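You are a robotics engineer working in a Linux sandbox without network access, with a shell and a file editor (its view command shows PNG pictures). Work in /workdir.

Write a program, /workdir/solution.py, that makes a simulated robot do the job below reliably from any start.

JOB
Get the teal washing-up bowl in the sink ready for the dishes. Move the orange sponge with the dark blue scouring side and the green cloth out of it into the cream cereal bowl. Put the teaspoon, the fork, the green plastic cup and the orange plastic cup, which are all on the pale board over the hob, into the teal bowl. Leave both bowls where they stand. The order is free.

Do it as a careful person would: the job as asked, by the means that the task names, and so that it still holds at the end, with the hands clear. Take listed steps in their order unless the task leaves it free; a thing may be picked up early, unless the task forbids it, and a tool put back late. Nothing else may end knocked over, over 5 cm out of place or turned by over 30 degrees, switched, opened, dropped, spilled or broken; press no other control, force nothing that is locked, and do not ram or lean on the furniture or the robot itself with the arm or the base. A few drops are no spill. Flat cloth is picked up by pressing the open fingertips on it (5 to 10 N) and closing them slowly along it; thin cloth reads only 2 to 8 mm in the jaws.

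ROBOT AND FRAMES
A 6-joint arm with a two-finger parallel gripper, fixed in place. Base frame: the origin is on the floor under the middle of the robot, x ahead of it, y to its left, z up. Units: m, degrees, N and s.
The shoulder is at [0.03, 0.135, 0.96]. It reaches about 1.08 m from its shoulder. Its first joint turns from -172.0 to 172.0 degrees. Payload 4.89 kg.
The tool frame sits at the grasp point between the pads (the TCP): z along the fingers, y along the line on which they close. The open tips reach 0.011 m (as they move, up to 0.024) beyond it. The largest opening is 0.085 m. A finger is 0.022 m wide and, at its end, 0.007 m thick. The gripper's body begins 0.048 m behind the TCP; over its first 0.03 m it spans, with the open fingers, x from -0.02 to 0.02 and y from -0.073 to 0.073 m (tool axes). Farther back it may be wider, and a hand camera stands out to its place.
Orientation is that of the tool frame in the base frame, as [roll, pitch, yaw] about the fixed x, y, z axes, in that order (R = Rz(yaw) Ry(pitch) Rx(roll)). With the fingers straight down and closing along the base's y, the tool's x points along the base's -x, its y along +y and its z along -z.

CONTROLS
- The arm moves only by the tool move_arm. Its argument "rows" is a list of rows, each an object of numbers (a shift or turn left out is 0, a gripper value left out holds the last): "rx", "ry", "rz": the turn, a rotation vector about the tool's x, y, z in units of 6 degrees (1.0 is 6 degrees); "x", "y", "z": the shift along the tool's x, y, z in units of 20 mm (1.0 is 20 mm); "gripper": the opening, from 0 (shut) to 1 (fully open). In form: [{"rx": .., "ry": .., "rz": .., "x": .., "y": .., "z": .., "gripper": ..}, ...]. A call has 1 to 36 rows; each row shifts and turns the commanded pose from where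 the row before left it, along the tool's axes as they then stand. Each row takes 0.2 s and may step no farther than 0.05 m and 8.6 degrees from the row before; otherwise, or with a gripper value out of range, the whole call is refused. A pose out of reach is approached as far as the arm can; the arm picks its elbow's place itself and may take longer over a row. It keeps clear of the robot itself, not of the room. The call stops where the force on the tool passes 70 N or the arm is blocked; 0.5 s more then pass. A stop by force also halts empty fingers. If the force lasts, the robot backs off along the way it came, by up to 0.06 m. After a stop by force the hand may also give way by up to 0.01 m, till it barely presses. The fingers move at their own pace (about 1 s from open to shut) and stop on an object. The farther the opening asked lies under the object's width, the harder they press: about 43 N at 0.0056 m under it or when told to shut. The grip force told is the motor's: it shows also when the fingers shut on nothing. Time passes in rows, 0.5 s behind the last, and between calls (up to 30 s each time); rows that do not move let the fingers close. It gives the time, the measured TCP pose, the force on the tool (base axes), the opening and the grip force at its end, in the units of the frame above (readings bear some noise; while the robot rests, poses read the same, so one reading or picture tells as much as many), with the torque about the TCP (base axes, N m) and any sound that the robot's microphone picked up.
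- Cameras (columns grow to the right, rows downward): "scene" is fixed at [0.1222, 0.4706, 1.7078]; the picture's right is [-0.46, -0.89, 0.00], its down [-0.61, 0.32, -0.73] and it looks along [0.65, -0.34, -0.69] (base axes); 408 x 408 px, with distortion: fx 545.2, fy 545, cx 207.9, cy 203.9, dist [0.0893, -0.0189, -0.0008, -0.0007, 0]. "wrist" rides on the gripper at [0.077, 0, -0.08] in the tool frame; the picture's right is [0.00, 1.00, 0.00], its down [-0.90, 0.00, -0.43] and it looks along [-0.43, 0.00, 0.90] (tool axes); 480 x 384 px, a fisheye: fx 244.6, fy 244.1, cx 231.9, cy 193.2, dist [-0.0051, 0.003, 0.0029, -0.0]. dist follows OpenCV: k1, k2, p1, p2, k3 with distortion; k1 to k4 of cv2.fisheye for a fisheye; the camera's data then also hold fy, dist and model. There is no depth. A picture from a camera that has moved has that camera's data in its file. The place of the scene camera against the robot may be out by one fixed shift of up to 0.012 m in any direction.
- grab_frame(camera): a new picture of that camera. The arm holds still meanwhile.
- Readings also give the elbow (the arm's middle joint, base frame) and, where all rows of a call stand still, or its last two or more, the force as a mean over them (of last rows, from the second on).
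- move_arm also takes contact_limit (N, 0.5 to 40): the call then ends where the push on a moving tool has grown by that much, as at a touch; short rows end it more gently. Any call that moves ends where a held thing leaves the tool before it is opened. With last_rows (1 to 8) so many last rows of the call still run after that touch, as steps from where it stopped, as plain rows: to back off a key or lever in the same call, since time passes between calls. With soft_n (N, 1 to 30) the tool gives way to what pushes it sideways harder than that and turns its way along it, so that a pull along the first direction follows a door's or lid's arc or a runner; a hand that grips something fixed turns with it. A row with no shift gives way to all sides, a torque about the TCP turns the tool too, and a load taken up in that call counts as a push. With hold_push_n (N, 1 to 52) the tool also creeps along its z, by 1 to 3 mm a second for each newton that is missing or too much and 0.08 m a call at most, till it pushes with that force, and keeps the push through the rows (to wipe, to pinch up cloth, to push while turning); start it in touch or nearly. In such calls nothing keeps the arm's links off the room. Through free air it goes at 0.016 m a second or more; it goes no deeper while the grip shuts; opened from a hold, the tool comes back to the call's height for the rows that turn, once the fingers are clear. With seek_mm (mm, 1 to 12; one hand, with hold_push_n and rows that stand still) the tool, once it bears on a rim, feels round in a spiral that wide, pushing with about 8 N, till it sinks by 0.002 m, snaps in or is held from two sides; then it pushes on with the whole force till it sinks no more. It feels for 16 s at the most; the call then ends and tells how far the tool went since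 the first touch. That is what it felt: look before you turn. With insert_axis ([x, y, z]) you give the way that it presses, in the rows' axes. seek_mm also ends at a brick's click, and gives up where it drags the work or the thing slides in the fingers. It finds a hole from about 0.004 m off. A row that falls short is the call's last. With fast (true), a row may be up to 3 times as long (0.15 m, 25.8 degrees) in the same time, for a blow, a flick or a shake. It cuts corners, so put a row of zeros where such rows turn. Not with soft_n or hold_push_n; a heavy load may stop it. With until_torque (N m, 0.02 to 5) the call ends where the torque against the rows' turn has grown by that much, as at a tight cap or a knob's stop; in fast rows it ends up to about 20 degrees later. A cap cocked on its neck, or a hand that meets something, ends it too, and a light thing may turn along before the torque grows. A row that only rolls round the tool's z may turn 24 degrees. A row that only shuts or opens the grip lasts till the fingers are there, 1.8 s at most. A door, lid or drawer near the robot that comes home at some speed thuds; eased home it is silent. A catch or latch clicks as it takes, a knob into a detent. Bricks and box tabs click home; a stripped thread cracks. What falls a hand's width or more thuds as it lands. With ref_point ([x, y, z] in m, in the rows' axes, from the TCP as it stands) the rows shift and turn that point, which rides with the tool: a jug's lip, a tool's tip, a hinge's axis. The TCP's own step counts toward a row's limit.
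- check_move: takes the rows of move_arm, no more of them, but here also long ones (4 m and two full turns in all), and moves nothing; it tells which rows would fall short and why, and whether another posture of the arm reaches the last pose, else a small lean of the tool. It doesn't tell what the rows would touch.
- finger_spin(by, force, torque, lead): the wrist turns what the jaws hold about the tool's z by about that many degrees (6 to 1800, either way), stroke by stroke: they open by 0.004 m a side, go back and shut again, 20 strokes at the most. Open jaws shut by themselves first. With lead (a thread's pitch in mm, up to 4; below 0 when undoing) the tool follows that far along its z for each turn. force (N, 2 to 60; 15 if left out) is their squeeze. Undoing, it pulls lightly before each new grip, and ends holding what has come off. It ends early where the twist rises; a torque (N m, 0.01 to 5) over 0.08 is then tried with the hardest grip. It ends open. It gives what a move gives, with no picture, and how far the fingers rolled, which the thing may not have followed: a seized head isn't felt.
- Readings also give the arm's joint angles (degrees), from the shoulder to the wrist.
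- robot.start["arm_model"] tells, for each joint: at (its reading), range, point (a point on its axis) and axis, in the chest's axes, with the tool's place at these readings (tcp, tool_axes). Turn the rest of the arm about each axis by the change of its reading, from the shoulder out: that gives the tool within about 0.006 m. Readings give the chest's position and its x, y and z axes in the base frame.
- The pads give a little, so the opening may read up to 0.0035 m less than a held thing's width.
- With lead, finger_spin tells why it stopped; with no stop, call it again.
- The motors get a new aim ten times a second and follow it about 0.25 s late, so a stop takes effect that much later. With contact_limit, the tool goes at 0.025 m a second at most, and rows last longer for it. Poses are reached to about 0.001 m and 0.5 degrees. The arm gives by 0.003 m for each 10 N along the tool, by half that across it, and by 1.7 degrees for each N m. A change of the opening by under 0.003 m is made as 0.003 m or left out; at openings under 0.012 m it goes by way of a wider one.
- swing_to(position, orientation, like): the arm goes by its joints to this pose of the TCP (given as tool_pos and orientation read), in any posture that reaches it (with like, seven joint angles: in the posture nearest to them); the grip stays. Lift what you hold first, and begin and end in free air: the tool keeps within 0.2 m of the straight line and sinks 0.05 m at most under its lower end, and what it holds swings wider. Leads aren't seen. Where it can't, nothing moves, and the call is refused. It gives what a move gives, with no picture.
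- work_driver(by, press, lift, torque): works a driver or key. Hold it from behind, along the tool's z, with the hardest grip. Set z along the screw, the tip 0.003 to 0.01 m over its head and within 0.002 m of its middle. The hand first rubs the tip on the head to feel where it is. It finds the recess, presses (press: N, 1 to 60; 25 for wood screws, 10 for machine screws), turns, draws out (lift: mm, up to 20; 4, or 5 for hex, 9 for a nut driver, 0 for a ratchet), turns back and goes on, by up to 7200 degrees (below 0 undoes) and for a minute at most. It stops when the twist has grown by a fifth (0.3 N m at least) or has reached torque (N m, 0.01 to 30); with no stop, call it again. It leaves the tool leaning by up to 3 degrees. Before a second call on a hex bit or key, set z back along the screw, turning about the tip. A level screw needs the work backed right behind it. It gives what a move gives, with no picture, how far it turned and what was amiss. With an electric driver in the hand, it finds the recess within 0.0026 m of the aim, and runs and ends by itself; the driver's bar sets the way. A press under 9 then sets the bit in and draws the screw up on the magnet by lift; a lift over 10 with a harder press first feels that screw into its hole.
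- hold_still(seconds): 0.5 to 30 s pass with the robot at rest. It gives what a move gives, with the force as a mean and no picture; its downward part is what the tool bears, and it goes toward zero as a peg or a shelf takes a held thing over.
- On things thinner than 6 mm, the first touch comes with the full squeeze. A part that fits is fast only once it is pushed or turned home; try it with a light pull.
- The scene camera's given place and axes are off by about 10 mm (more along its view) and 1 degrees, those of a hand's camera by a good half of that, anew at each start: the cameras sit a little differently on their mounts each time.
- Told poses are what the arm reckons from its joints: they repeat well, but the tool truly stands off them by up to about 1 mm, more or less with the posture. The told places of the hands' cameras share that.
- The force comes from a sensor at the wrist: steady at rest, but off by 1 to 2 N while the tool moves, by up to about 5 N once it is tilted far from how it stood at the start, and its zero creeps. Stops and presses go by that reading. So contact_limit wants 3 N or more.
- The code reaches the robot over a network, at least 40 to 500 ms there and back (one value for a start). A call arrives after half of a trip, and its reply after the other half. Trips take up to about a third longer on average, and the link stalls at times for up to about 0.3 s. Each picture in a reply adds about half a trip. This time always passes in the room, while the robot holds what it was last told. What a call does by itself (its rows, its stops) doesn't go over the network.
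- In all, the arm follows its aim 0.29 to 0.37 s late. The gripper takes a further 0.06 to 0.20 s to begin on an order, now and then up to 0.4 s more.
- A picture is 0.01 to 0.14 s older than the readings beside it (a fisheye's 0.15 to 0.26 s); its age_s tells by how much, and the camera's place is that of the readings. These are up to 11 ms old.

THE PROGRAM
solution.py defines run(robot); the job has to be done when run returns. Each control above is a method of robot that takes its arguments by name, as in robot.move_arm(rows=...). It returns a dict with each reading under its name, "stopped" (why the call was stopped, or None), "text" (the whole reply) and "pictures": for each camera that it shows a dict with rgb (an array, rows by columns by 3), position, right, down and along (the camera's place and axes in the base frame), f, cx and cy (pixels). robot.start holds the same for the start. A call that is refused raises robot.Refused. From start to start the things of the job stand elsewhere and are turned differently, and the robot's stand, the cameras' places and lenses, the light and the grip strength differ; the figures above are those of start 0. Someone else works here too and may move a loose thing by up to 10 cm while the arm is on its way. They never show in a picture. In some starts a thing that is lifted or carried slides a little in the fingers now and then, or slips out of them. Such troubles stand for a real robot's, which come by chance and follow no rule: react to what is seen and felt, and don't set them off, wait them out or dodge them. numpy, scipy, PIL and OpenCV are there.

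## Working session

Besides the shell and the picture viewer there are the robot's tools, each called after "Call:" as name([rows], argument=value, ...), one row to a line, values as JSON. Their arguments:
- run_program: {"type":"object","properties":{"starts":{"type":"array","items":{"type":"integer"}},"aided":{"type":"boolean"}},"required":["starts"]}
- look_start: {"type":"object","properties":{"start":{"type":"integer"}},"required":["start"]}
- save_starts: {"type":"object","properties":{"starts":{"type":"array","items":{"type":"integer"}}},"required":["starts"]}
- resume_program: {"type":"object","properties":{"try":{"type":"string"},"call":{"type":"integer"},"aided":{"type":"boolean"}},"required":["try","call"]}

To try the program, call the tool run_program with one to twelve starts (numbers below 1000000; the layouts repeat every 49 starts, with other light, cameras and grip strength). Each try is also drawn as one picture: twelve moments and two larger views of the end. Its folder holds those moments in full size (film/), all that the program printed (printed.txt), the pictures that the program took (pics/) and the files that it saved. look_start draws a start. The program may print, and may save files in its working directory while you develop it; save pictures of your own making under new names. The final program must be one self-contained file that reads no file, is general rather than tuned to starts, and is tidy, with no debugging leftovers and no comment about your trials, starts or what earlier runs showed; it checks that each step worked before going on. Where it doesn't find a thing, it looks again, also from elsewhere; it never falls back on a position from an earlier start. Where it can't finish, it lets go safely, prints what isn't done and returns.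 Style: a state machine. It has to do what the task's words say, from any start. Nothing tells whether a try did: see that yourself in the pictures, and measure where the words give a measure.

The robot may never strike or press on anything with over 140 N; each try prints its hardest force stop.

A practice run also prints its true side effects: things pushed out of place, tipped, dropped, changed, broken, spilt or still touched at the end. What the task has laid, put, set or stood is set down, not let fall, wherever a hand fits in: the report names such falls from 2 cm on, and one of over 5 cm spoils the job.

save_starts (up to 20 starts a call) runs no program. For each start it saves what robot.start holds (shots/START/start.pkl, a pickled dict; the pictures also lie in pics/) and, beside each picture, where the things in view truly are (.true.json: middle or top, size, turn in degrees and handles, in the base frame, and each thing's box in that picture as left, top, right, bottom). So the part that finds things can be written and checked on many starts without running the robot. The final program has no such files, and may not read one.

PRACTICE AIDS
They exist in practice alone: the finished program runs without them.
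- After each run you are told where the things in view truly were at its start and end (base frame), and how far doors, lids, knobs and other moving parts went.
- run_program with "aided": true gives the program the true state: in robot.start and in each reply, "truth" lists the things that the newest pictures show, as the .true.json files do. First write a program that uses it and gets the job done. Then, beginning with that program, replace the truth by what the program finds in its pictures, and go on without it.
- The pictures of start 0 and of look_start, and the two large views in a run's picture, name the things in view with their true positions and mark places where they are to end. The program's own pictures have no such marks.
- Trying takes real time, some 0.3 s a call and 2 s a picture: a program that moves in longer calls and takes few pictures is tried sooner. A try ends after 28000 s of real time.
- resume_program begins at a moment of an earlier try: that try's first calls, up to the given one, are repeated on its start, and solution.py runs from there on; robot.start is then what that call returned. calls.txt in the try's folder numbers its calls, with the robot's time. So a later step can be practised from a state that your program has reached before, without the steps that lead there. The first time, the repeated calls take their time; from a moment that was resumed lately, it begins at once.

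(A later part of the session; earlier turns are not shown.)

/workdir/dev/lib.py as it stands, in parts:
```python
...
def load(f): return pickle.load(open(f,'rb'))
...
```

View /workdir/runs/017_start7/film.png

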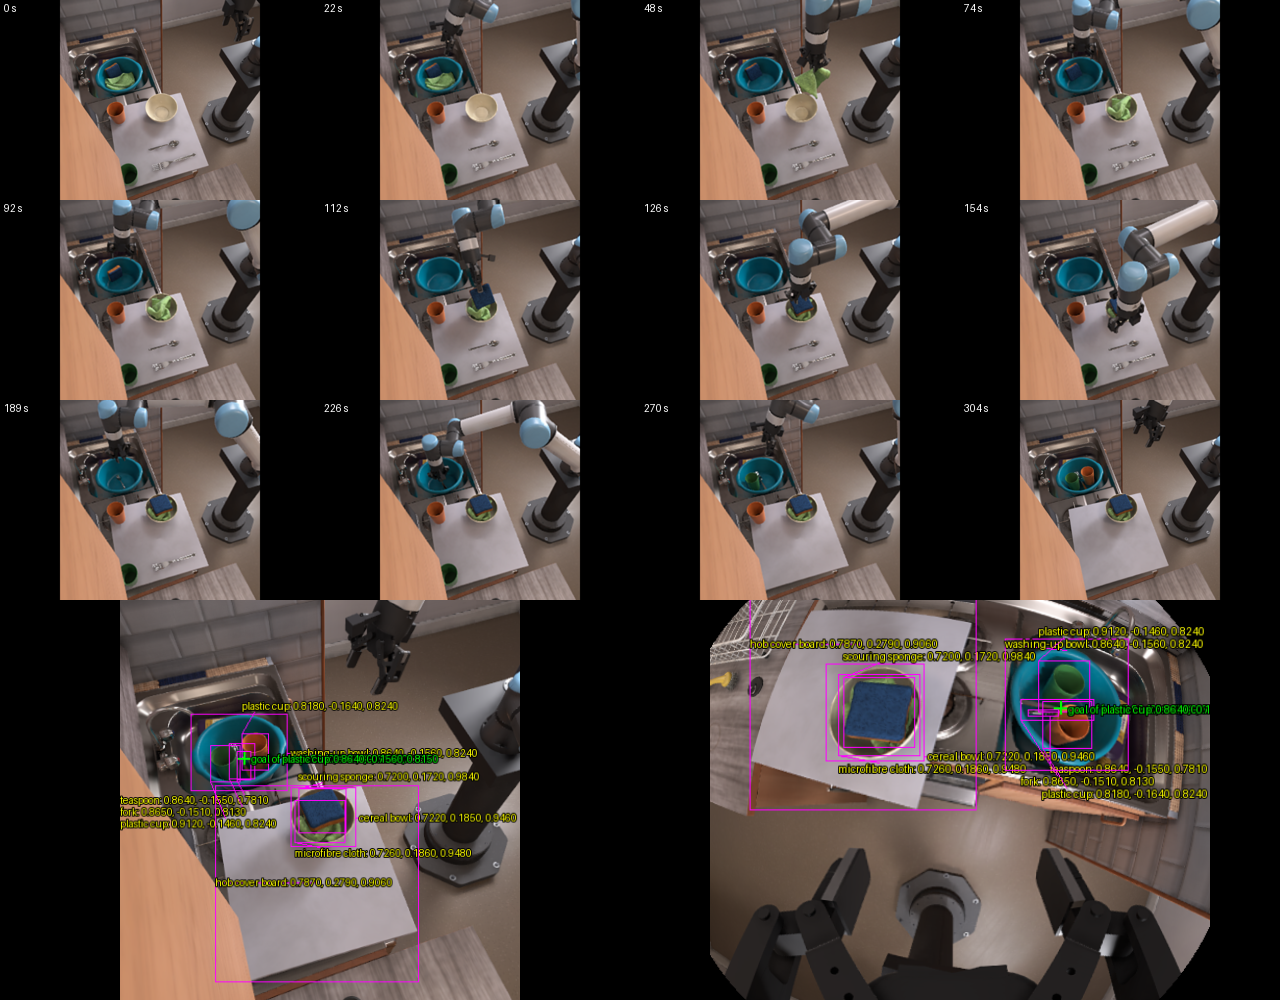

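```bash
cd /workdir && cat runs/017_start7/log.txt | cut -c1-170
```

```text
1 move_arm 3 {} t 1.4 [0.4256, 0.1548, 1.2196] F [-0.2, 0.1, 0.2] w 0.0852 0.0  
2 move_arm 11 {} t 4.5 [0.726, 0.1539, 1.1592] F [-0.5, 0.0, 0.5] w 0.0852 0.2  
3 picture 1 wrist | sponge [0.895, -0.229, 0.819]   | l bowl [0.721, 0.183, 0.946] 31.0 0 |  cloth [0.874, -0.138, 0.792]   | aspoon [0.763, 0.343, 0.919] 175.0 0 | p bow
4 picture 2 wrist
5 move_arm 14 {} t 8.4 [0.7251, 0.0644, 1.1605] F [0.2, 0.6, 0.4] w 0.0852 0.1  
6 picture 3 wrist
7 move_arm 15 {} t 12.4 [0.7755, 0.3057, 1.1399] F [-1.2, -0.9, 0.6] w 0.0852 0.0  
8 picture 4 wrist
9 move_arm 8 {} t 15.0 [0.7504, 0.113, 1.1394] F [-1.3, 0.3, -0.1] w 0.0852 0.0  
10 picture 5 wrist
11 move_arm 10 {} t 18.0 [0.7983, -0.1443, 1.081] F [-1.9, 0.3, 0.0] w 0.0852 0.0  
12 picture 6 wrist
# [ 0.0007  0.0029 -0.0048  0.0083 -0.008   0.0028] {'basin': array([ 0.8659, -0.1606,  0.    ]), 'bowl': array([0.7228, 0.183 , 0.    ]), 'orange cup': array([0.9227, 0.
# Moving the cloth.
13 move_arm 4 {} t 21.9 [0.8007, -0.1492, 1.079] F [-2.1, 0.2, 0.1] w 0.0852 0.1  
14 picture 7 wrist
15 move_arm 8 {} t 25.2 [0.8364, -0.1466, 1.0048] F [-0.4, -0.3, 0.7] w 0.0605 0.0  
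16 move_arm 5 {} t 27.0 [0.8659, -0.1475, 0.8636] F [-0.7, 0.2, -0.2] w 0.0605 0.0  
17 move_arm 19 {'contact_limit': 4} t 30.6 [0.8669, -0.1478, 0.8038] F [-0.3, 0.2, 2.9] w 0.0605 0.7 stopped in row 15: the force on the tool changed by as much as was as
18 move_arm 3 {'hold_push_n': 7} t 32.0 [0.8669, -0.1481, 0.8025] F [-0.6, 0.3, 5.4] w 0.0605 1.2  
19 move_arm 12 {'hold_push_n': 7} t 37.8 [0.8666, -0.1479, 0.8053] F [-1.1, 0.5, 6.6] w 0.0065 37.6  
20 move_arm 2 {} t 39.0 [0.8667, -0.148, 0.8053] F [-1.0, 0.2, 6.1] w 0.0065 38.2  
21 move_arm 12 {} t 42.2 [0.8277, -0.148, 1.0004] F [-0.2, -0.1, -0.4] w 0.006 38.0  
22 move_arm 24 {} t 47.8 [0.6497, 0.1312, 1.1795] F [0.6, 0.3, -0.6] w 0.006 38.0  
23 picture 8 wrist |  cloth [0.649, 0.132, 1.094]  
24 move_arm 6 {} t 50.1 [0.7237, 0.1828, 1.1601] F [-0.8, -0.2, 0.2] w 0.006 37.8  
25 move_arm 24 {} t 55.7 [0.7231, 0.1829, 0.9856] F [-0.4, 0.2, 2.2] w 0.0055 38.0  
26 move_arm 9 {'contact_limit': 6} t 57.4 [0.7238, 0.1829, 0.9745] F [-0.1, 0.0, 4.9] w 0.0055 38.0 stopped in row 6: the force on the tool changed by as much as was aske
27 move_arm 2 {} t 59.5 [0.7238, 0.183, 0.9753] F [-0.8, 0.3, 2.7] w 0.0257 0.1  
28 move_arm 6 {} t 61.5 [0.7226, 0.183, 1.0675] F [0.2, 0.6, -0.1] w 0.0257 0.1  
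29 move_arm 16 {} t 65.5 [0.6901, 0.168, 1.0995] F [-1.0, -0.2, 0.1] w 0.0852 0.1  
30 picture 9 wrist |  cloth [0.725, 0.183, 0.956]  
# Moving the sponge.
31 move_arm 36 {} t 73.8 [0.8257, -0.1597, 1.0007] F [-0.9, 0.3, 0.3] w 0.0852 0.0  
32 picture 10 wrist
33 move_arm 14 {} t 77.6 [0.8361, -0.1691, 1.0001] F [-0.9, 0.5, 0.7] w 0.0852 0.1  
34 picture 11 wrist
# sponge [ 0.8935 -0.2298  0.8214] [ 0.8989 -0.2435  0.8596] -69 21 0.9921875
35 move_arm 8 {} t 80.4 [0.8994, -0.2455, 0.9055] F [-0.5, 0.1, 1.0] w 0.0 30.5  
36 move_arm 6 {'contact_limit': 3.0} t 82.4 [0.8992, -0.2452, 0.8783] F [-0.3, 0.1, 1.9] w 0.0 30.6  
37 move_arm 8 {} t 84.8 [0.8876, -0.2137, 0.8781] F [-0.1, -0.1, 3.0] w 0.0 30.5  
38 move_arm 7 {} t 87.0 [0.8868, -0.2134, 0.8971] F [-0.2, -0.1, 0.2] w 0.0 29.7  
39 move_arm 4 {} t 88.6 [0.8772, -0.2178, 0.9765] F [-0.3, 0.2, -0.1] w 0.0 30.7  
40 move_arm 15 {} t 92.4 [0.8262, -0.1594, 1.0] F [-0.7, 0.1, 0.5] w 0.0852 0.0  
41 picture 12 wrist | sponge [0.889, -0.213, 0.82]  
42 move_arm 15 {} t 96.4 [0.8364, -0.1695, 1.0004] F [-0.5, 0.3, 0.7] w 0.0852 0.1  
43 picture 13 wrist
# sponge [ 0.8868 -0.2131  0.8234] [ 0.8869 -0.2133  0.8644] -67 0 0.9375
44 move_arm 8 {} t 99.2 [0.8864, -0.2134, 0.8959] F [-0.6, 0.1, 0.4] w 0.0499 0.1  
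45 move_arm 7 {'contact_limit': 4} t 101.4 [0.8872, -0.2133, 0.8622] F [-0.1, 0.1, 0.6] w 0.0499 0.1  
46 move_arm 1 {} t 103.0 [0.8874, -0.2133, 0.8619] F [-0.4, -0.1, 1.0] w 0.0257 2.2  
47 move_arm 1 {} t 104.6 [0.8874, -0.2132, 0.8621] F [-0.3, -0.2, 0.7] w 0.0125 12.2  
48 move_arm 10 {} t 107.4 [0.8355, -0.1593, 0.9999] F [-0.2, 0.2, 0.0] w 0.0125 11.7  
49 move_arm 19 {} t 112.0 [0.723, 0.157, 1.1099] F [0.4, -0.6, 1.5] w 0.0125 11.4  
50 picture 14 wrist | sponge [0.718, 0.188, 1.08]  
51 move_arm 5 {} t 114.1 [0.7248, 0.1583, 1.0403] F [0.5, -0.2, 1.7] w 0.0125 12.1  
52 move_arm 12 {'contact_limit': 4} t 117.1 [0.7249, 0.1579, 0.9933] F [0.0, -1.5, 3.8] w 0.0125 12.2 stopped in row 12: the force on the tool changed by as much as was a
53 move_arm 6 {} t 119.1 [0.7249, 0.167, 1.0018] F [0.1, -1.2, 1.2] w 0.0365 0.7  
54 move_arm 6 {} t 121.2 [0.725, 0.1301, 1.0354] F [0.3, -0.3, 1.2] w 0.0365 0.0  
55 move_arm 21 {} t 126.2 [0.7242, 0.1845, 1.0602] F [0.3, 0.0, 0.2] w 0.0331 0.0  
56 move_arm 2 {} t 127.4 [0.7246, 0.1853, 1.035] F [-0.2, 0.1, 0.5] w 0.0331 0.1  
57 move_arm 16 {'contact_limit': 25} t 131.4 [0.7259, 0.1855, 0.9829] F [-0.9, 1.0, 14.1] w 0.0341 2.1 stopped in row 16: the force on the tool changed by as much as was 
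58 move_arm 6 {} t 133.6 [0.7239, 0.1847, 1.0733] F [0.2, 0.2, -0.4] w 0.0336 0.1  
59 move_arm 36 {} t 141.6 [0.6917, 0.1153, 1.119] F [-1.0, 0.2, -0.3] w 0.0852 0.2  
60 move_arm 3 {} t 142.9 [0.691, 0.1134, 1.1203] F [-1.2, -0.2, -0.3] w 0.0852 0.0  
61 picture 15 wrist | sponge [0.72, 0.172, 0.984]   |  cloth [0.726, 0.186, 0.948]  
62 move_arm 6 {} t 145.1 [0.673, 0.2179, 1.1196] F [-1.2, -0.3, 0.2] w 0.0852 0.0  
63 picture 16 wrist
# sponge in bowl [-0.004 -0.013  0.991] 77.02058663090975 0.957983193277311
# Moving the teaspoon.
64 move_arm 36 {} t 153.8 [0.7488, 0.3167, 1.0879] F [-0.4, 0.2, 0.0] w 0.0852 0.0  
65 move_arm 12 {} t 157.0 [0.7684, 0.3418, 1.0398] F [-0.1, 0.1, 0.8] w 0.0852 0.1  
66 picture 17 wrist
# teaspoon [0.7634 0.3439 0.919 ] 174.99999999964894 0.6237625
# gap 0.032909192611018476 Aim(point=array([0.7683707 , 0.34346716, 0.935     ]), spin=174.99999999964894, lean=0, toward=26.051680948330297)
67 move_arm 4 {} t 160.9 [0.7684, 0.3437, 1.0056] F [-0.1, 0.1, 0.2] w 0.0305 0.1  
68 move_arm 3 {} t 162.3 [0.7689, 0.3434, 0.9595] F [0.0, -0.3, 0.4] w 0.0305 0.1  
69 move_arm 7 {'contact_limit': 3.0} t 164.4 [0.7676, 0.3432, 0.9351] F [0.0, 0.2, 1.5] w 0.0305 0.0 stopped in row 7: the force on the tool changed by as much as was ask
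70 move_arm 2 {} t 165.6 [0.7675, 0.343, 0.9373] F [0.5, 0.3, 0.3] w 0.0305 0.0  
71 move_arm 1 {} t 167.2 [0.7676, 0.343, 0.9373] F [0.2, 0.6, 0.6] w 0.0067 36.8  
72 move_arm 7 {} t 169.4 [0.7687, 0.344, 1.0148] F [0.1, 0.0, -0.3] w 0.0067 36.9  
73 move_arm 36 {} t 177.6 [0.8347, -0.1553, 1.1192] F [0.2, 0.3, 0.1] w 0.0067 36.8  
74 move_arm 5 {} t 179.3 [0.8357, -0.1547, 1.0192] F [0.1, 0.4, 0.4] w 0.0067 36.9  
75 picture 18 wrist | aspoon [0.837, -0.158, 1.0] -80.0 4
76 move_arm 9 {} t 182.3 [0.8659, -0.1562, 0.8388] F [0.2, -0.2, 0.2] w 0.0067 37.2  
77 move_arm 10 {'contact_limit': 3.0} t 185.1 [0.8661, -0.1572, 0.7993] F [0.5, 0.0, 2.2] w 0.0067 36.2 stopped in row 10: the force on the tool changed by as much as was
78 move_arm 1 {} t 186.5 [0.8661, -0.1572, 0.7992] F [-0.1, 0.2, 0.8] w 0.0259 0.1  
79 move_arm 10 {} t 189.3 [0.8357, -0.1567, 0.9997] F [0.2, -0.1, 0.4] w 0.0259 0.0  
80 move_arm 22 {} t 194.5 [0.8009, -0.1491, 1.0799] F [-1.0, -0.3, -0.1] w 0.0852 0.1  
81 picture 19 wrist | aspoon [0.866, -0.16, 0.781] -80.0 5
# teaspoon in basin [ 0.001 -0.002  0.782] 0.64314926
# Moving the fork.
82 move_arm 31 {} t 202.1 [0.7382, 0.4181, 1.0415] F [-0.4, 0.4, 1.0] w 0.0852 0.0  
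83 picture 20 wrist
# fork [0.7484 0.4204 0.919 ] -0.9999999999989999 0.45695955
# gap 0.09931342856953927 Aim(point=array([0.74339048, 0.4204902 , 0.935     ]), spin=-0.9999999999989999, lean=0, toward=31.41025409800306)
84 move_arm 4 {} t 205.1 [0.7433, 0.4206, 1.0048] F [-0.5, 0.4, 0.7] w 0.0305 0.2  
85 move_arm 3 {} t 206.5 [0.7436, 0.4206, 0.9606] F [0.3, 0.2, 0.9] w 0.0305 0.1  
86 move_arm 7 {'contact_limit': 3.0} t 208.7 [0.7434, 0.4207, 0.9353] F [0.2, 0.5, 1.6] w 0.0305 0.0 stopped in row 7: the force on the tool changed by as much as was ask
87 move_arm 2 {} t 209.9 [0.7432, 0.4209, 0.9373] F [0.1, 0.2, 0.3] w 0.0305 0.0  
88 move_arm 1 {} t 211.4 [0.7432, 0.4209, 0.9373] F [-0.1, 0.3, -0.2] w 0.0077 37.5  
89 move_arm 7 {} t 213.6 [0.7432, 0.4205, 1.0147] F [-0.1, -0.4, -0.9] w 0.0077 37.4  
90 move_arm 29 {} t 220.4 [0.835, -0.1553, 1.0206] F [-0.1, 0.2, -0.1] w 0.0072 37.9  
91 picture 21 wrist | fork [0.835, -0.151, 1.005] -80.0 4
92 move_arm 8 {} t 223.1 [0.8661, -0.1569, 0.8694] F [-0.2, 0.0, 0.1] w 0.0072 38.0  
93 move_arm 16 {'contact_limit': 3.0} t 225.6 [0.8656, -0.1577, 0.8356] F [-0.3, -0.2, 0.3] w 0.0072 37.9 stopped in row 9: the force on the tool changed by as much as wa
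94 move_arm 1 {} t 227.0 [0.8657, -0.1567, 0.836] F [-0.2, -0.2, 0.4] w 0.0259 0.0  
95 move_arm 9 {} t 229.6 [0.8366, -0.1576, 1.0006] F [0.2, -0.3, 0.3] w 0.0259 0.1  
96 move_arm 21 {} t 234.6 [0.8013, -0.1497, 1.0796] F [-1.2, -0.1, 0.4] w 0.0852 0.0  
97 picture 22 wrist | aspoon [0.864, -0.155, 0.781] -80.0 5 | p bowl [0.864, -0.155, 0.824] -87.0 0 | fork [0.865, -0.151, 0.813] -79.0 20
# fork in basin [0.001 0.006 0.819] 0.51997054
# Moving the green cup.
98 move_arm 18 {} t 239.5 [0.9143, 0.4117, 1.065] F [-0.7, -0.2, 1.1] w 0.0852 0.0  
99 picture 23 wrist
# green cup [0.9343 0.4272 0.962 ]
# gap 0.05372388378992599 Aim(point=array([0.93433708, 0.42715211, 0.99      ]), spin=-145.96516290137336, lean=25, toward=34.03483709862663)
100 move_arm 3 {} t 241.2 [0.9129, 0.413, 1.0448] F [-0.7, -0.5, 0.9] w 0.0852 0.1  
101 move_arm 13 {'contact_limit': 4} t 244.6 [0.9345, 0.4271, 0.9889] F [-0.6, -0.1, 0.4] w 0.0852 0.1  
102 move_arm 1 {} t 246.0 [0.9345, 0.427, 0.9892] F [-0.8, -0.4, 1.5] w 0.0732 7.8  
103 move_arm 1 {} t 247.8 [0.9345, 0.427, 0.9892] F [-0.9, -0.6, 0.9] w 0.0732 20.8  
104 move_arm 5 {} t 249.6 [0.9146, 0.4267, 1.0297] F [-1.0, -0.3, -0.6] w 0.0732 21.8  
105 move_arm 27 {} t 256.2 [0.8057, -0.1449, 1.0497] F [-1.6, -0.5, 0.8] w 0.0732 21.6  
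106 picture 24 wrist | ic cup [0.806, -0.145, 1.022] -120.0 0
107 move_arm 11 {} t 259.8 [0.912, -0.1455, 0.9013] F [-2.0, -0.1, 0.1] w 0.0732 22.0  
108 move_arm 12 {'contact_limit': 3.0} t 263.0 [0.9122, -0.1464, 0.8514] F [-1.2, -0.1, 1.5] w 0.0732 22.0 stopped in row 12: the force on the tool changed by as much as 
# stand Aim(point=array([ 0.91221162, -0.14613327,  0.852     ]), spin=-182.8961341926741, lean=25, toward=-2.8961341926741113) [ 0.9122 -0.1464  0.8514]
109 move_arm 1 {} t 264.8 [0.9122, -0.1464, 0.8514] F [-1.5, -0.6, 0.7] w 0.0852 0.0  
110 move_arm 11 {} t 267.8 [0.8865, -0.1435, 0.9759] F [-1.6, 0.0, -0.4] w 0.0852 0.1  
111 move_arm 8 {} t 270.2 [0.7983, -0.1431, 1.0801] F [-1.3, -0.2, 0.7] w 0.0852 0.0  
112 picture 25 wrist | ic cup [0.912, -0.146, 0.824] -120.0 0
# Moving the orange cup.
113 move_arm 11 {} t 273.5 [0.8976, 0.1373, 1.065] F [-1.9, 0.1, 0.3] w 0.0852 0.1  
114 picture 26 wrist | ic cup [0.923, 0.145, 0.962] 115.0 0
# orange cup [0.9226 0.1445 0.962 ]
# gap 0.07209476754931435 Aim(point=array([0.92261229, 0.14451582, 0.99      ]), spin=-162.49478142102583, lean=25, toward=17.505218578974173)
115 move_arm 3 {} t 275.2 [0.8987, 0.1359, 1.0448] F [-1.2, -0.3, 0.8] w 0.0852 0.2  
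116 move_arm 13 {'contact_limit': 4} t 278.6 [0.9229, 0.1452, 0.9904] F [-1.5, -0.4, 0.4] w 0.0852 0.0  
117 move_arm 1 {} t 279.8 [0.9228, 0.1452, 0.9905] F [-1.8, -0.6, 0.7] w 0.0725 5.6  
118 move_arm 1 {} t 281.0 [0.9228, 0.1453, 0.9906] F [-1.8, 0.0, 1.1] w 0.0725 20.5  
119 move_arm 5 {} t 282.8 [0.9022, 0.144, 1.0299] F [-1.4, -0.2, -0.1] w 0.0725 20.7  
120 move_arm 19 {} t 287.5 [0.8045, -0.1448, 1.0496] F [-1.0, -0.7, 0.3] w 0.0713 15.9  
121 picture 27 wrist | ic cup [0.806, -0.145, 1.026] 116.0 1
122 move_arm 9 {} t 290.6 [0.8167, -0.1635, 0.902] F [-1.4, -0.4, 0.4] w 0.0713 16.6  
123 move_arm 12 {'contact_limit': 3.0} t 293.9 [0.8163, -0.1631, 0.8482] F [-1.1, -0.3, 1.6] w 0.0715 16.3 stopped in row 12: the force on the tool changed by as much as 
# stand Aim(point=array([ 0.81613277, -0.16369097,  0.852     ]), spin=-165.92752086448317, lean=25, toward=14.072479135516824) [ 0.8163 -0.1631  0.8482]
124 move_arm 1 {} t 295.3 [0.8163, -0.1631, 0.8482] F [-1.5, -0.2, 0.8] w 0.0852 0.0  
125 move_arm 11 {} t 298.3 [0.7907, -0.1694, 0.973] F [-1.5, -0.3, -0.1] w 0.0852 0.0  
126 move_arm 8 {} t 300.9 [0.799, -0.1442, 1.0798] F [-1.6, -0.7, 0.7] w 0.0852 0.0  
127 picture 28 wrist | ic cup [0.818, -0.164, 0.824] 117.0 0 | ic cup [0.912, -0.146, 0.824] -120.0 0
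128 move_arm 11 {} t 304.1 [0.5809, 0.0325, 1.2206] F [-1.3, -0.5, 0.2] w 0.0852 0.1  
# The job is done.
```

```bash
cd /workdir && ls shots/0 shots/0/pics && python3 -c "
import json,glob
for f in glob.glob('shots/0/pics/*.true.json'):
    d=json.load(open(f)); print(f); 
    for t in (d if isinstance(d,list) else d.get('things',d)): print('  ',t)
" | cut -c1-330; cat dev/x1.py | head -60; cat dev/lg.sh dev/show.py
```

```text
shots/0:
pics
start.pkl

shots/0/pics:
000_scene.json
000_scene.png
000_scene.true.json
000_wrist.json
000_wrist.png
000_wrist.true.json
shots/0/pics/000_wrist.true.json
   {'name': 'scouring sponge', 'centre': [0.845, -0.229, 0.819], 'corners': [[0.891, -0.234, 0.855], [0.872, -0.194, 0.783], [0.8, -0.223, 0.781], [0.818, -0.266, 0.854]], 'top_z': 0.863, 'box': [91, 266, 109, 284]}
   {'name': 'cereal bowl', 'centre': [0.736, 0.152, 0.946], 'size': [0.15, 0.148, 0.068], 'yaw': 0.0, 'tilt': 0, 'foot_top_z': [0.912, 0.98], 'box': [179, 282, 246, 328]}
   {'name': 'microfibre cloth', 'centre': [0.824, -0.138, 0.792], 'corners': [[0.904, -0.193, 0.812], [0.874, -0.09, 0.802], [0.74, -0.108, 0.805], [0.747, -0.216, 0.793]], 'top_z': 0.842, 'own_corners': [[0.768, -0.074, 0.842], [0.739, -0.21, 0.805], [0.875, -0.146, 0.812], [0.897, -0.11, 0.824]], 'lies_open': 0.41}
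   {'name': 'teaspoon', 'centre': [0.682, 0.306, 0.919], 'size': [0.14, 0.029, 0.014], 'yaw': -158.0, 'tilt': 0, 'foot_top_z': [0.912, 0.926], 'handles': [[0.7, 0.313, 0.919]], 'box': [265, 259, 287, 295]}
   {'name': 'washing-up bowl', 'centre': [0.816, -0.161, 0.824], 'size': [0.262, 0.274, 0.108], 'yaw': -87.0, 'tilt': 0, 'foot_top_z': [0.77, 0.878], 'box': [76, 249, 158, 315]}
   {'name': 'fork', 'centre': [0.762, 0.408, 0.923], 'size': [0.195, 0.025, 0.022], 'yaw': -175.0, 'tilt': 0, 'foot_top_z': [0.912, 0.934], 'handles': [[0.789, 0.41, 0.919]], 'box': [304, 275, 319, 317]}
   {'name': 'plastic cup', 'centre': [0.869, 0.163, 0.962], 'size': [0.074, 0.072, 0.1], 'yaw': 78.0, 'tilt': 0, 'foot_top_z': [0.912, 1.012]}
   {'name': 'plastic cup', 'centre': [0.837, 0.315, 0.962], 'size': [0.074, 0.072, 0.1], 'yaw': 96.0, 'tilt': 0, 'foot_top_z': [0.912, 1.012], 'box': [263, 307, 287, 323]}
shots/0/pics/000_scene.true.json
   {'name': 'scouring sponge', 'centre': [0.845, -0.229, 0.819], 'corners': [[0.891, -0.234, 0.855], [0.872, -0.194, 0.783], [0.8, -0.223, 0.781], [0.818, -0.266, 0.854]], 'top_z': 0.863, 'box': [309, 171, 350, 212]}
   {'name': 'cereal bowl', 'centre': [0.736, 0.152, 0.946], 'size': [0.15, 0.148, 0.068], 'yaw': 0.0, 'tilt': 0, 'foot_top_z': [0.912, 0.98], 'box': [164, 200, 247, 268]}
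   {'name': 'microfibre cloth', 'centre': [0.824, -0.138, 0.792], 'corners': [[0.904, -0.193, 0.812], [0.874, -0.09, 0.802], [0.74, -0.108, 0.805], [0.747, -0.216, 0.793]], 'top_z': 0.842, 'own_corners': [[0.768, -0.074, 0.842], [0.739, -0.21, 0.805], [0.875, -0.146, 0.812], [0.897, -0.11, 0.824]], 'lies_open': 0.41, 'box': [270
   {'name': 'teaspoon', 'centre': [0.682, 0.306, 0.919], 'size': [0.14, 0.029, 0.014], 'yaw': -158.0, 'tilt': 0, 'foot_top_z': [0.912, 0.926], 'handles': [[0.7, 0.313, 0.919]], 'box': [111, 281, 171, 326]}
   {'name': 'washing-up bowl', 'centre': [0.816, -0.161, 0.824], 'size': [0.262, 0.274, 0.108], 'yaw': -87.0, 'tilt': 0, 'foot_top_z': [0.77, 0.878], 'box': [256, 156, 353, 253]}
   {'name': 'fork', 'centre': [0.762, 0.408, 0.923], 'size': [0.195, 0.025, 0.022], 'yaw': -175.0, 'tilt': 0, 'foot_top_z': [0.912, 0.934], 'handles': [[0.789, 0.41, 0.919]], 'box': [45, 255, 95, 330]}
   {'name': 'plastic cup', 'centre': [0.869, 0.163, 0.962], 'size': [0.074, 0.072, 0.1], 'yaw': 78.0, 'tilt': 0, 'foot_top_z': [0.912, 1.012], 'box': [151, 162, 189, 220]}
   {'name': 'plastic cup', 'centre': [0.837, 0.315, 0.962], 'size': [0.074, 0.072, 0.1], 'yaw': 96.0, 'tilt': 0, 'foot_top_z': [0.912, 1.012], 'box': [77, 195, 121, 257]}


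def run(robot):
    k=Kitchen(robot); arm=k.arm
    def T(name,i=0):
        t=[x for x in robot.grab_frame(camera='wrist')['truth'] if x['name']==name]
        return min(t,key=lambda x:apart(x['centre'],arm.aim.point))
    arm.move(Aim(np.array([.62,.3,1.15]),0))
    for name,xs in (('fork',(-.06,-.04,-.02,0,.015,.03,.045,.06,.08)),('teaspoon',(-.05,-.03,-.015,0,.015,.03))):
        t=T(name); P=upright(t['centre'],t['yaw']); out=[]
        for x in xs:
            a=Aim(level(P.apply(np.array([x,0,0])),.964),wrap(2*(t['yaw']+90))/2)
            arm.travel(a,.964,opening=0); arm.feel(a.at_height(.93)); out.append((x,round(float(arm.aim.point[2]-.936),4)))
        print(name,out); arm.move(a.at_height(1.05))
    for off in (-.005,.015,-.005,.015,-.005,.015):
        t=T('fork'); P=upright(t['centre'],t['yaw'])
        a=Aim(level(P.apply(np.array([off,0,0])),.955),wrap(2*t['yaw'])/2)
        arm.travel(a,1.0,opening=.024); arm.feel(a.at_height(.93)); arm.move(arm.aim.by(UP*.002)); arm.grip(0); z=arm.aim.point[2]; w=arm.width
        try:
            b=a.at([.72,.39,1.06]); arm.move(a.at_height(1.02),step=.015); arm.move(b,b.by([-.05,0,0]),b,b.by([-.05,0,0]),b,step=.02); t2=T('fork')
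            print(off,w,arm.squeeze,'slide',round(t2['centre'][2]-arm.aim.point[2]-t['centre'][2]+z,4),'tilt',t2['tilt'],t2['foot_top_z'])
            arm.move(b.at_height(.96)); arm.feel(b.at_height(.93)); arm.grip(.024); arm.move(b.at_height(1.0))
        except Trouble as e: print(off,w,'lost at',arm.aim.point,str(e)[:30])
#!/bin/bash
# lg.sh run pattern before after
grep -B${3:-6} -A${4:-4} -E "$2" /workdir/runs/$1/log.txt | sed 's/move_arm //; s/np.float64//g; s/array//g; s/stopped in row/@/; s/the force on the tool.*/TOUCH/; s/the held thing left.*/LEFT/; s/ {} / /; s/contact_limit/cl/' | cut -c1-190
import pickle,cv2,numpy as np,sys,glob
# show.py run pattern cols scale
fs=sorted(glob.glob(sys.argv[1])); cols=int(sys.argv[2]); sc=float(sys.argv[3])
if len(sys.argv)>4: fs=[fs[int(i)] for i in sys.argv[4].split(',')]
ims=[]
for f in fs:
    im=pickle.load(open(f,'rb'))['rgb'][:,:,::-1] if f.endswith('pkl') else cv2.imread(f)
    im=cv2.resize(np.ascontiguousarray(im),None,fx=sc,fy=sc,interpolation=cv2.INTER_CUBIC if sc>1 else cv2.INTER_AREA)
    cv2.putText(im,f.split('/')[-1][:-4],(3,14),0,0.5,(0,255,255),1); ims.append(im)
H=max(i.shape[0] for i in ims);W=max(i.shape[1] for i in ims)
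ims=[cv2.copyMakeBorder(i,0,H-i.shape[0],0,W-i.shape[1],0) for i in ims]
while len(ims)%cols: ims.append(ims[0]*0)
cv2.imwrite('viz/s.png',np.vstack([np.hstack(ims[i:i+cols]) for i in range(0,len(ims),cols)]))
```

```bash
cd /workdir && for r in runs/00[5-9]* runs/01[0-3]* runs/015*; do echo "== $r"; tail -n 12 $r/printed.txt | cut -c1-200; done | head -150
```

```text
== runs/005_start4
joints allow a turn about the tool's z of: [80.0, -260.0]
chest position: [-0.0, -0.0001, 0.96]
chest axes: [[1.0, 0.0001, 0.0], [-0.0001, 1.0, 0.0], [0.0, 0.0, 1.0]]
dict_keys(['stopped', 'text', 't', 'tool_pos', 'orientation', 'ft_force', 'torque', 'width', 'grasp_force', 'joint angles', 'elbow', "joints allow a turn about the tool's z of", 'chest position', 'che
go t5.7 [0.6  0.28 1.18] err [-0.6  0.   0.4] 0.32 [14.5, 3.2, 0.0, 88.3, 111.5, 89.5, 164.4] F [-1.4, -0.1, 0.5] w 0.0851 0.1 None []
dict_keys(['stopped', 'text', 'taken', 'truth', 'pictures']) taken
go t7.3 [0.7  0.28 1.12] err [ 0.  -1.2  0.2] 0.26 [12.1, 14.5, 0.0, 86.4, 125.8, 89.0, 162.6] F [-1.6, -0.2, 0.4] w 0.0851 0.0 None []
go t9.5 [0.7  0.05 1.12] err [ 1.3 -0.1  0.6] 0.32 [-9.1, 6.8, 0.0, 95.6, 127.2, 86.0, 151.5] F [-0.9, -0.1, -0.1] w 0.0 27.8 None []
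go t11.9 [ 0.76 -0.16  1.05] err [-0.3  0.2 -0.1] 0.35 [-25.1, 19.4, 0.0, 90.5, 134.6, 85.6, 146.1] F [-1.0, -0.1, 0.5] w 0.0851 0.2 None []
go t13.5 [ 0.8  -0.16  0.95] err [ 0.   0.4 -0.4] 0.25 [-22.8, 34.0, 0.0, 77.2, 121.3, 88.8, 147.4] F [-0.9, -1.0, 0.4] w 0.0851 0.1 None []
go t16.7 [ 0.78 -0.16  1.05] err [ 0.2 -0.2  0.6] 0.14 [-23.0, 33.4, 0.0, 59.8, 93.2, 90.1, 66.9] F [-0.3, -0.2, -0.1] w 0.0851 0.0 None []
go t20.1 [ 0.78 -0.16  1.  ] err [ 0.4 -0.3  0.5] 0.28 [-23.1, 34.4, 0.0, 65.7, 99.9, 89.8, -23.3] F [-0.4, -0.1, 0.6] w 0.0851 0.0 None []
== runs/006_start4
{'name': 'microfibre cloth', 'centre': [0.785, -0.146, 1.102], 'corners': [[0.868, -0.119, 1.117], [0.711, -0.122, 1.09], [0.701, -0.163, 1.135], [0.844, -0.204, 1.115]], 'top_z': 1.163, 'own_corners'
go t34.2 [0.682 0.187 1.16 ] err [1.7 0.3 0. ] 0.17 [4.8, 20.3, 0.0, 63.4, 83.8, 90.1, 155.0] F [-0.3, -0.7, 0.2] w 0.0072 13.5 None []
{'name': 'microfibre cloth', 'centre': [0.684, 0.188, 1.091], 'corners': [[0.772, 0.17, 1.111], [0.731, 0.254, 1.092], [0.613, 0.188, 1.078], [0.625, 0.125, 1.062]], 'top_z': 1.164, 'own_corners': [[0
go t37.4 [0.682 0.187 1.06 ] err [-0.6  0.6 -0.5] 0.10 [4.9, 20.2, 0.0, 78.2, 98.5, 90.0, 155.0] F [-0.5, -0.3, 0.3] w 0.0072 13.0 None []
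{'name': 'microfibre cloth', 'centre': [0.681, 0.188, 0.994], 'corners': [[0.762, 0.163, 1.009], [0.737, 0.248, 0.997], [0.608, 0.204, 1.003], [0.637, 0.134, 0.983]], 'top_z': 1.064, 'own_corners': [[
go t42.0 [0.682 0.187 0.97 ] err [-0.3 -0.4  1. ] 0.14 [4.8, 23.3, 0.0, 87.3, 110.6, 90.0, 154.9] F [-0.2, -0.4, 1.7] w 0.0072 13.0 None []
{'name': 'microfibre cloth', 'centre': [0.683, 0.194, 0.952], 'corners': [[0.75, 0.166, 0.984], [0.725, 0.24, 0.987], [0.625, 0.223, 0.98], [0.655, 0.131, 0.963]], 'top_z': 1.008, 'own_corners': [[0.6
grip 0.5 t 44.2 [0.6817 0.1865 0.9707] F [-0.3, -0.4, 0.7] w 0.0425 0.1 None
go t46.4 [0.652 0.187 1.1  ] err [0.6 0.2 0.3] 0.24 [4.4, 6.4, 0.0, 96.7, 123.0, 88.3, 154.7] F [-1.5, -0.3, -0.6] w 0.0425 0.0 None []
{'name': 'microfibre cloth', 'centre': [0.681, 0.194, 0.956], 'corners': [[0.753, 0.164, 0.985], [0.734, 0.243, 0.992], [0.623, 0.222, 0.981], [0.652, 0.133, 0.963]], 'top_z': 1.007, 'own_corners': [[
go t49.4 [ 0.78 -0.16  1.05] err [ 0.8  0.  -1.9] 0.30 [-24.6, 23.7, 0.0, 82.0, 124.8, 84.9, 146.0] F [-0.6, -0.2, 0.4] w 0.0851 0.1 None []
{'name': 'scouring sponge', 'centre': [0.845, -0.23, 0.819], 'corners': [[0.891, -0.235, 0.855], [0.872, -0.194, 0.783], [0.8, -0.223, 0.781], [0.818, -0.267, 0.853]], 'top_z': 0.863}
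== runs/007_start4
go t113.7 [ 0.816 -0.246  0.77 ] err [ 0.7 -0.3 54.1] 0.10 [-27.7, 50.6, 0.0, 64.1, 114.6, 90.0, 72.4] F [-0.6, -0.3, 0.6] w 0.0072 25.3 stopped in row 3: the force on the tool changed by as much as w
PROBE 0.085 0.8001
go t114.6 [ 0.8167 -0.2433  0.8541] err [-0.3  0.3  0.3] 0.41 [-27.5, 48.6, 0.0, 63.0, 111.5, 90.0, 72.1] F [-0.5, 0.3, 0.2] w 0.0072 25.0 None []
go t115.8 [ 0.816 -0.256  0.9  ] err [ 0.2 -0.2 -0.1] 0.17 [-28.4, 47.0, 0.0, 59.0, 105.8, 90.0, 71.7] F [-0.6, 0.2, 0.3] w 0.0072 25.1 None []
go t119.4 [ 0.816 -0.256  0.77 ] err [ 0.3  0.  65. ] 0.17 [-28.4, 50.4, 0.0, 62.7, 112.9, 90.0, 71.8] F [-0.9, 0.3, 0.3] w 0.0072 25.2 stopped in row 3: the force on the tool changed by as much as wa
PROBE 0.095 0.8109999999999999
go t120.3 [ 0.8163 -0.253   0.865 ] err [-0.2 -0.2  0.9] 0.22 [-28.2, 48.3, 0.0, 61.8, 110.2, 90.0, 72.0] F [0.0, 0.2, 0.4] w 0.0072 25.0 None []
go t121.3 [ 0.816 -0.266  0.9  ] err [-0.7  0.3 -0.4] 0.14 [-29.0, 47.2, 0.0, 58.7, 106.0, 89.9, 71.1] F [-0.1, 0.2, 0.3] w 0.0072 25.2 None []
go t124.0 [ 0.816 -0.266  0.77 ] err [-0.1 -0.2 88.4] 0.32 [-29.0, 49.4, 0.0, 61.1, 110.5, 90.0, 70.7] F [-0.5, 0.0, 0.3] w 0.0072 25.4 stopped in row 2: the force on the tool changed by as much as wa
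PROBE 0.105 0.8344
go t124.9 [ 0.8159 -0.2632  0.8884] err [0.2 0.6 0.1] 0.14 [-28.8, 47.7, 0.0, 59.5, 107.3, 90.0, 71.4] F [-0.3, 0.4, 0.2] w 0.0072 24.4 None []
go t126.5 [ 0.786 -0.161  1.   ] err [0.9 0.1 0.2] 0.24 [-22.8, 35.2, 0.0, 64.4, 99.8, 90.1, 77.3] F [-0.2, 0.3, -0.3] w 0.0072 25.7 None []
== runs/008_start4
29 plastic cup {'centre': [0.863, -0.161, 0.824], 'yaw': 159.0, 'tilt': 0}
29 plastic cup {'centre': [0.87, 0.305, 0.962], 'yaw': 151.0, 'tilt': 0}
grip 0.823529411764706 t 188.2 [0.8699 0.3046 0.99  ] F [-1.1, -0.3, 0.7] w 0.0716 3.4 None
grip 0.7764705882352941 t 189.3 [0.8698 0.3046 0.99  ] F [-1.3, -0.4, 0.7] w 0.072 22.8 None
33 plastic cup {'centre': [0.863, -0.161, 0.824], 'yaw': 159.0, 'tilt': 0}
33 plastic cup {'centre': [0.85, 0.305, 1.002], 'yaw': 150.0, 'tilt': 0}
go [ 0.768 -0.161  0.84 ] at [ 0.7681 -0.1613  0.8521] F [-1.2, -0.6, 0.8] w 0.072 stopped in row 2: the force on the tool changed by as much as was aske
grip 1 t 203.4 [ 0.7681 -0.1613  0.8522] F [-1.0, -0.6, 0.2] w 0.0851 0.1 None
35 plastic cup {'centre': [0.863, -0.161, 0.824], 'yaw': 159.0, 'tilt': 0}
35 plastic cup {'centre': [0.768, -0.162, 0.824], 'yaw': 135.0, 'tilt': 0}
go [0.55 0.25 1.3 ] at [0.5505 0.1678 1.3   ] F [-2.0, -1.5, -1.5] w 0.0 None
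go [0.55 0.25 1.1 ] at [0.5509 0.2091 1.1998] F [-3.2, -1.9, -1.3] w 0.0 None
== runs/009_start4
go [0.682 0.187 0.95 ] at [0.6824 0.1871 0.9709] F [-1.0, 0.0, 3.1] w 0.0252 stopped in row 3: the force on the tool changed by as much as was aske
14 scouring sponge {'centre': [0.844, -0.225, 0.819], 'corners': [[0.889, -0.23, 0.855], [0.87, -0.189, 0.783], [0.798, -0.218, 0.781], [0.816, -0.262, 0.853]], 'top_z': 0.863}
15 scouring sponge {'centre': [0.844, -0.225, 0.819], 'corners': [[0.889, -0.23, 0.855], [0.87, -0.189, 0.783], [0.798, -0.218, 0.781], [0.816, -0.262, 0.853]], 'top_z': 0.863}
16 microfibre cloth {'centre': [0.685, 0.191, 0.953], 'corners': [[0.725, 0.239, 0.981], [0.638, 0.23, 0.961], [0.64, 0.141, 0.962], [0.725, 0.136, 0.977]], 'top_z': 1.002}
go [0.682 0.187 0.95 ] at [0.6822 0.1865 0.9675] F [0.0, 0.0, 4.8] w 0.0252 stopped in row 3: the force on the tool changed by as much as was aske
18 scouring sponge {'centre': [0.844, -0.225, 0.819], 'corners': [[0.889, -0.23, 0.855], [0.87, -0.189, 0.783], [0.798, -0.218, 0.781], [0.816, -0.262, 0.853]], 'top_z': 0.863}
19 scouring sponge {'centre': [0.844, -0.225, 0.819], 'corners': [[0.889, -0.23, 0.855], [0.87, -0.189, 0.783], [0.798, -0.218, 0.781], [0.816, -0.262, 0.853]], 'top_z': 0.863}
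20 microfibre cloth {'centre': [0.684, 0.191, 0.952], 'corners': [[0.724, 0.239, 0.981], [0.64, 0.231, 0.96], [0.639, 0.141, 0.963], [0.722, 0.134, 0.977]], 'top_z': 1.001}
go [0.682 0.187 0.95 ] at [0.6823 0.1873 0.9658] F [-0.6, -0.1, 6.0] w 0.0252 stopped in row 3: the force on the tool changed by as much as was aske
22 scouring sponge {'centre': [0.844, -0.225, 0.819], 'corners': [[0.889, -0.23, 0.855], [0.87, -0.189, 0.783], [0.798, -0.218, 0.781], [0.816, -0.262, 0.853]], 'top_z': 0.863}
23 scouring sponge {'centre': [0.844, -0.225, 0.819], 'corners': [[0.889, -0.23, 0.855], [0.87, -0.189, 0.783], [0.798, -0.218, 0.781], [0.816, -0.262, 0.853]], 'top_z': 0.863}
24 microfibre cloth {'centre': [0.683, 0.192, 0.952], 'corners': [[0.722, 0.239, 0.982], [0.64, 0.232, 0.96], [0.638, 0.142, 0.963], [0.727, 0.138, 0.976]], 'top_z': 1.0}
== runs/010_start4
grip 0.7058823529411764 t 96.5 [ 0.8218 -0.1722  0.827 ] F [-0.7, -0.3, 0.4] w 0.0605 0.2 None
15 scouring sponge {'centre': [0.814, -0.161, 0.788], 'corners': [[0.869, -0.181, 0.789], [0.831, -0.105, 0.787], [0.76, -0.142, 0.786], [0.798, -0.217, 0.787]], 'top_z': 0.803}
go [ 0.814 -0.161  0.798] at [ 0.8153 -0.1612  0.8229] F [-1.2, 1.2, 3.8] w 0.0356 stopped in row 1: the force on the tool changed by as much as was aske
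grip 0.27450980392156865 t 102.9 [ 0.8146 -0.1613  0.8233] F [-0.6, 0.6, 5.1] w 0.0223 3.1 None
grip 0.13725490196078433 t 104.2 [ 0.8145 -0.161   0.8237] F [0.0, 0.5, 4.8] w 0.0115 4.3 None
grip 0.0 t 105.8 [ 0.815  -0.1614  0.8235] F [0.6, -0.3, 3.9] w 0.0 33.5 None
go [ 0.815 -0.161  0.884] at [ 0.8141 -0.1606  0.8622] F [-0.5, 0.5, 0.4] w 0.0 stopped in row 3: the held thing left the tool; the commanded pose is 
18 scouring sponge {'centre': [0.81, -0.155, 0.788], 'corners': [[0.868, -0.158, 0.789], [0.809, -0.097, 0.787], [0.752, -0.155, 0.786], [0.812, -0.214, 0.787]], 'top_z': 0.803}
0.0 33.8
19 scouring sponge {'centre': [0.81, -0.155, 0.788], 'corners': [[0.868, -0.158, 0.789], [0.809, -0.097, 0.787], [0.752, -0.155, 0.786], [0.812, -0.214, 0.787]], 'top_z': 0.803}
grip 0.411764705882353 t 112.1 [ 0.8149 -0.1613  0.8283] F [-0.4, -0.3, 0.8] w 0.0347 0.1 None
20 scouring sponge {'centre': [0.81, -0.155, 0.788], 'corners': [[0.868, -0.158, 0.789], [0.809, -0.097, 0.787], [0.752, -0.155, 0.786], [0.812, -0.214, 0.787]], 'top_z': 0.803}
== runs/011_start4
11 scouring sponge {'centre': [0.829, -0.204, 0.795], 'top_z': 0.816}
corner 0.0121 0.0
grip 1.0 t 119.8 [ 0.843  -0.1987  0.8455] F [-0.9, 0.2, 0.2] w 0.0851 0.1 None
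12 scouring sponge {'centre': [0.829, -0.204, 0.795], 'top_z': 0.816}
go [ 0.828 -0.205  0.806] at [ 0.8276 -0.205   0.81  ] F [0.1, 0.4, 0.5] w 0.0851 stopped in row 2: the force on the tool changed by as much as was aske
grip 0.7941176470588235 t 128.7 [ 0.8283 -0.2059  0.8116] F [-0.3, 0.0, 3.7] w 0.0668 4.1 None
grip 0.5882352941176471 t 130.4 [ 0.8277 -0.2054  0.8135] F [0.3, -0.5, 7.3] w 0.0511 7.4 None
go [ 0.828 -0.205  0.874] at [ 0.8276 -0.2054  0.8669] F [-0.3, 0.3, 0.0] w 0.0497 stopped in row 4: the held thing left the tool; the commanded pose is 
14 scouring sponge {'centre': [0.835, -0.194, 0.788], 'top_z': 0.803}
width 0.0497 0.1
grip 1.0 t 136.8 [ 0.8276 -0.2056  0.8185] F [-0.4, -0.3, 1.0] w 0.0851 0.0 None
15 scouring sponge {'centre': [0.838, -0.185, 0.788], 'top_z': 0.804}
== runs/012_start4
go [ 0.853 -0.166  0.8  ] at [ 0.8538 -0.1654  0.8081] F [-0.3, 0.0, 3.8] w 0.0851 stopped in row 2: the force on the tool changed by as much as was aske
grip 0.7058823529411764 t 151.0 [ 0.8548 -0.1648  0.8109] F [0.1, 1.3, 6.8] w 0.0616 5.0 None
grip 0.41176470588235287 t 152.9 [ 0.8549 -0.1655  0.8137] F [0.1, 1.0, 11.1] w 0.0367 8.5 None
grip 0.11764705882352941 t 154.9 [ 0.8542 -0.1681  0.8156] F [-2.7, -3.6, 14.3] w 0.0104 6.3 None
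go [ 0.854 -0.168  0.876] at [ 0.854  -0.1667  0.8672] F [-0.5, -0.2, 0.0] w 0.0065 None
14 scouring sponge {'centre': [0.87, -0.13, 0.808], 'top_z': 0.845}
0.018 0.0065 1.2
go [ 0.854 -0.146  0.867] at [ 0.8541 -0.1462  0.8674] F [-0.6, -1.0, 0.8] w 0.0104 stopped in row 1: the held thing left the tool; the commanded pose is 
15 scouring sponge {'centre': [0.87, -0.129, 0.808], 'top_z': 0.845}
go [ 0.809 -0.177  0.821] at [ 0.8233 -0.1728  0.8346] F [-0.1, 0.2, 0.1] w 0.0104 None
grip 1.0 t 164.8 [ 0.8233 -0.1728  0.8345] F [0.0, 0.3, 0.1] w 0.0851 0.2 None
16 scouring sponge {'centre': [0.864, -0.135, 0.788], 'top_z': 0.803}
== runs/013_start4
5 scouring sponge {'centre': [0.678, 0.183, 0.975], 'top_z': 1.004}
7 scouring sponge {'centre': [0.677, 0.183, 0.985], 'top_z': 1.014}
8 scouring sponge {'centre': [0.678, 0.169, 0.984], 'top_z': 1.008}
go [0.682 0.187 0.95 ] at [0.6827 0.1866 0.9955] F [0.3, 0.1, 4.2] w 0.0331 stopped in row 3: the force on the tool changed by as much as was aske
10 scouring sponge {'centre': [0.679, 0.169, 0.968], 'top_z': 0.997}
11 scouring sponge {'centre': [0.679, 0.17, 0.982], 'top_z': 1.006}
12 microfibre cloth {'centre': [0.685, 0.194, 0.949], 'top_z': 1.0}
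go [0.682 0.187 0.95 ] at [0.6829 0.1861 0.9869] F [-0.1, -0.1, 8.9] w 0.0331 stopped in row 3: the force on the tool changed by as much as was aske
14 scouring sponge {'centre': [0.681, 0.171, 0.962], 'top_z': 0.989}
go [0.682 0.187 1.08 ] at [0.6818 0.1881 1.077 ] F [-0.6, 0.0, -0.2] w 0.0331 None
15 scouring sponge {'centre': [0.682, 0.173, 0.978], 'top_z': 0.999}
16 microfibre cloth {'centre': [0.687, 0.196, 0.949], 'top_z': 1.002}
== runs/015_start0
                            ~~~~~~~~~~~~~~~~~^^^^^^^
  File "solution.py", line 748, in look_from
    return self.snap()
           ~~~~~~~~~^^
  File "solution.py", line 737, in snap
    picture = self.robot.grab_frame(camera="wrist")["pictures"]["wrist"]
              ~~~~~~~~~~~~~~~~~~~~~^^^^^^^^^^^^^^^^
  File "solution.py", line 1338, in call
    d.update(tp=np.array(r['tool_pos']), tR=Rotation.from_euler('xyz', r['orientation'], degrees=True).as_matrix(), width=r['width'], truth=r.get('truth'), mount=job.kitchen.camera.mount, gain=job.kit
                         ~^^^^^^^^^^^^
KeyError: 'tool_pos'
```

```bash
cd /workdir && python3 -c "
import cv2
a=cv2.imread('start0/pics/000_scene.png')[215:290,195:408]; b=cv2.imread('start0/pics/000_wrist.png')[230:350,60:480]
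a=cv2.resize(a,None,fx=5,fy=5,interpolation=cv2.INTER_CUBIC); b=cv2.resize(b,None,fx=1065/420,fy=1065/420,interpolation=cv2.INTER_CUBIC)
import numpy as np
cv2.imwrite('viz/s.png',np.vstack([a,b[:,:1065]]))"
```

```text
(no output)
```

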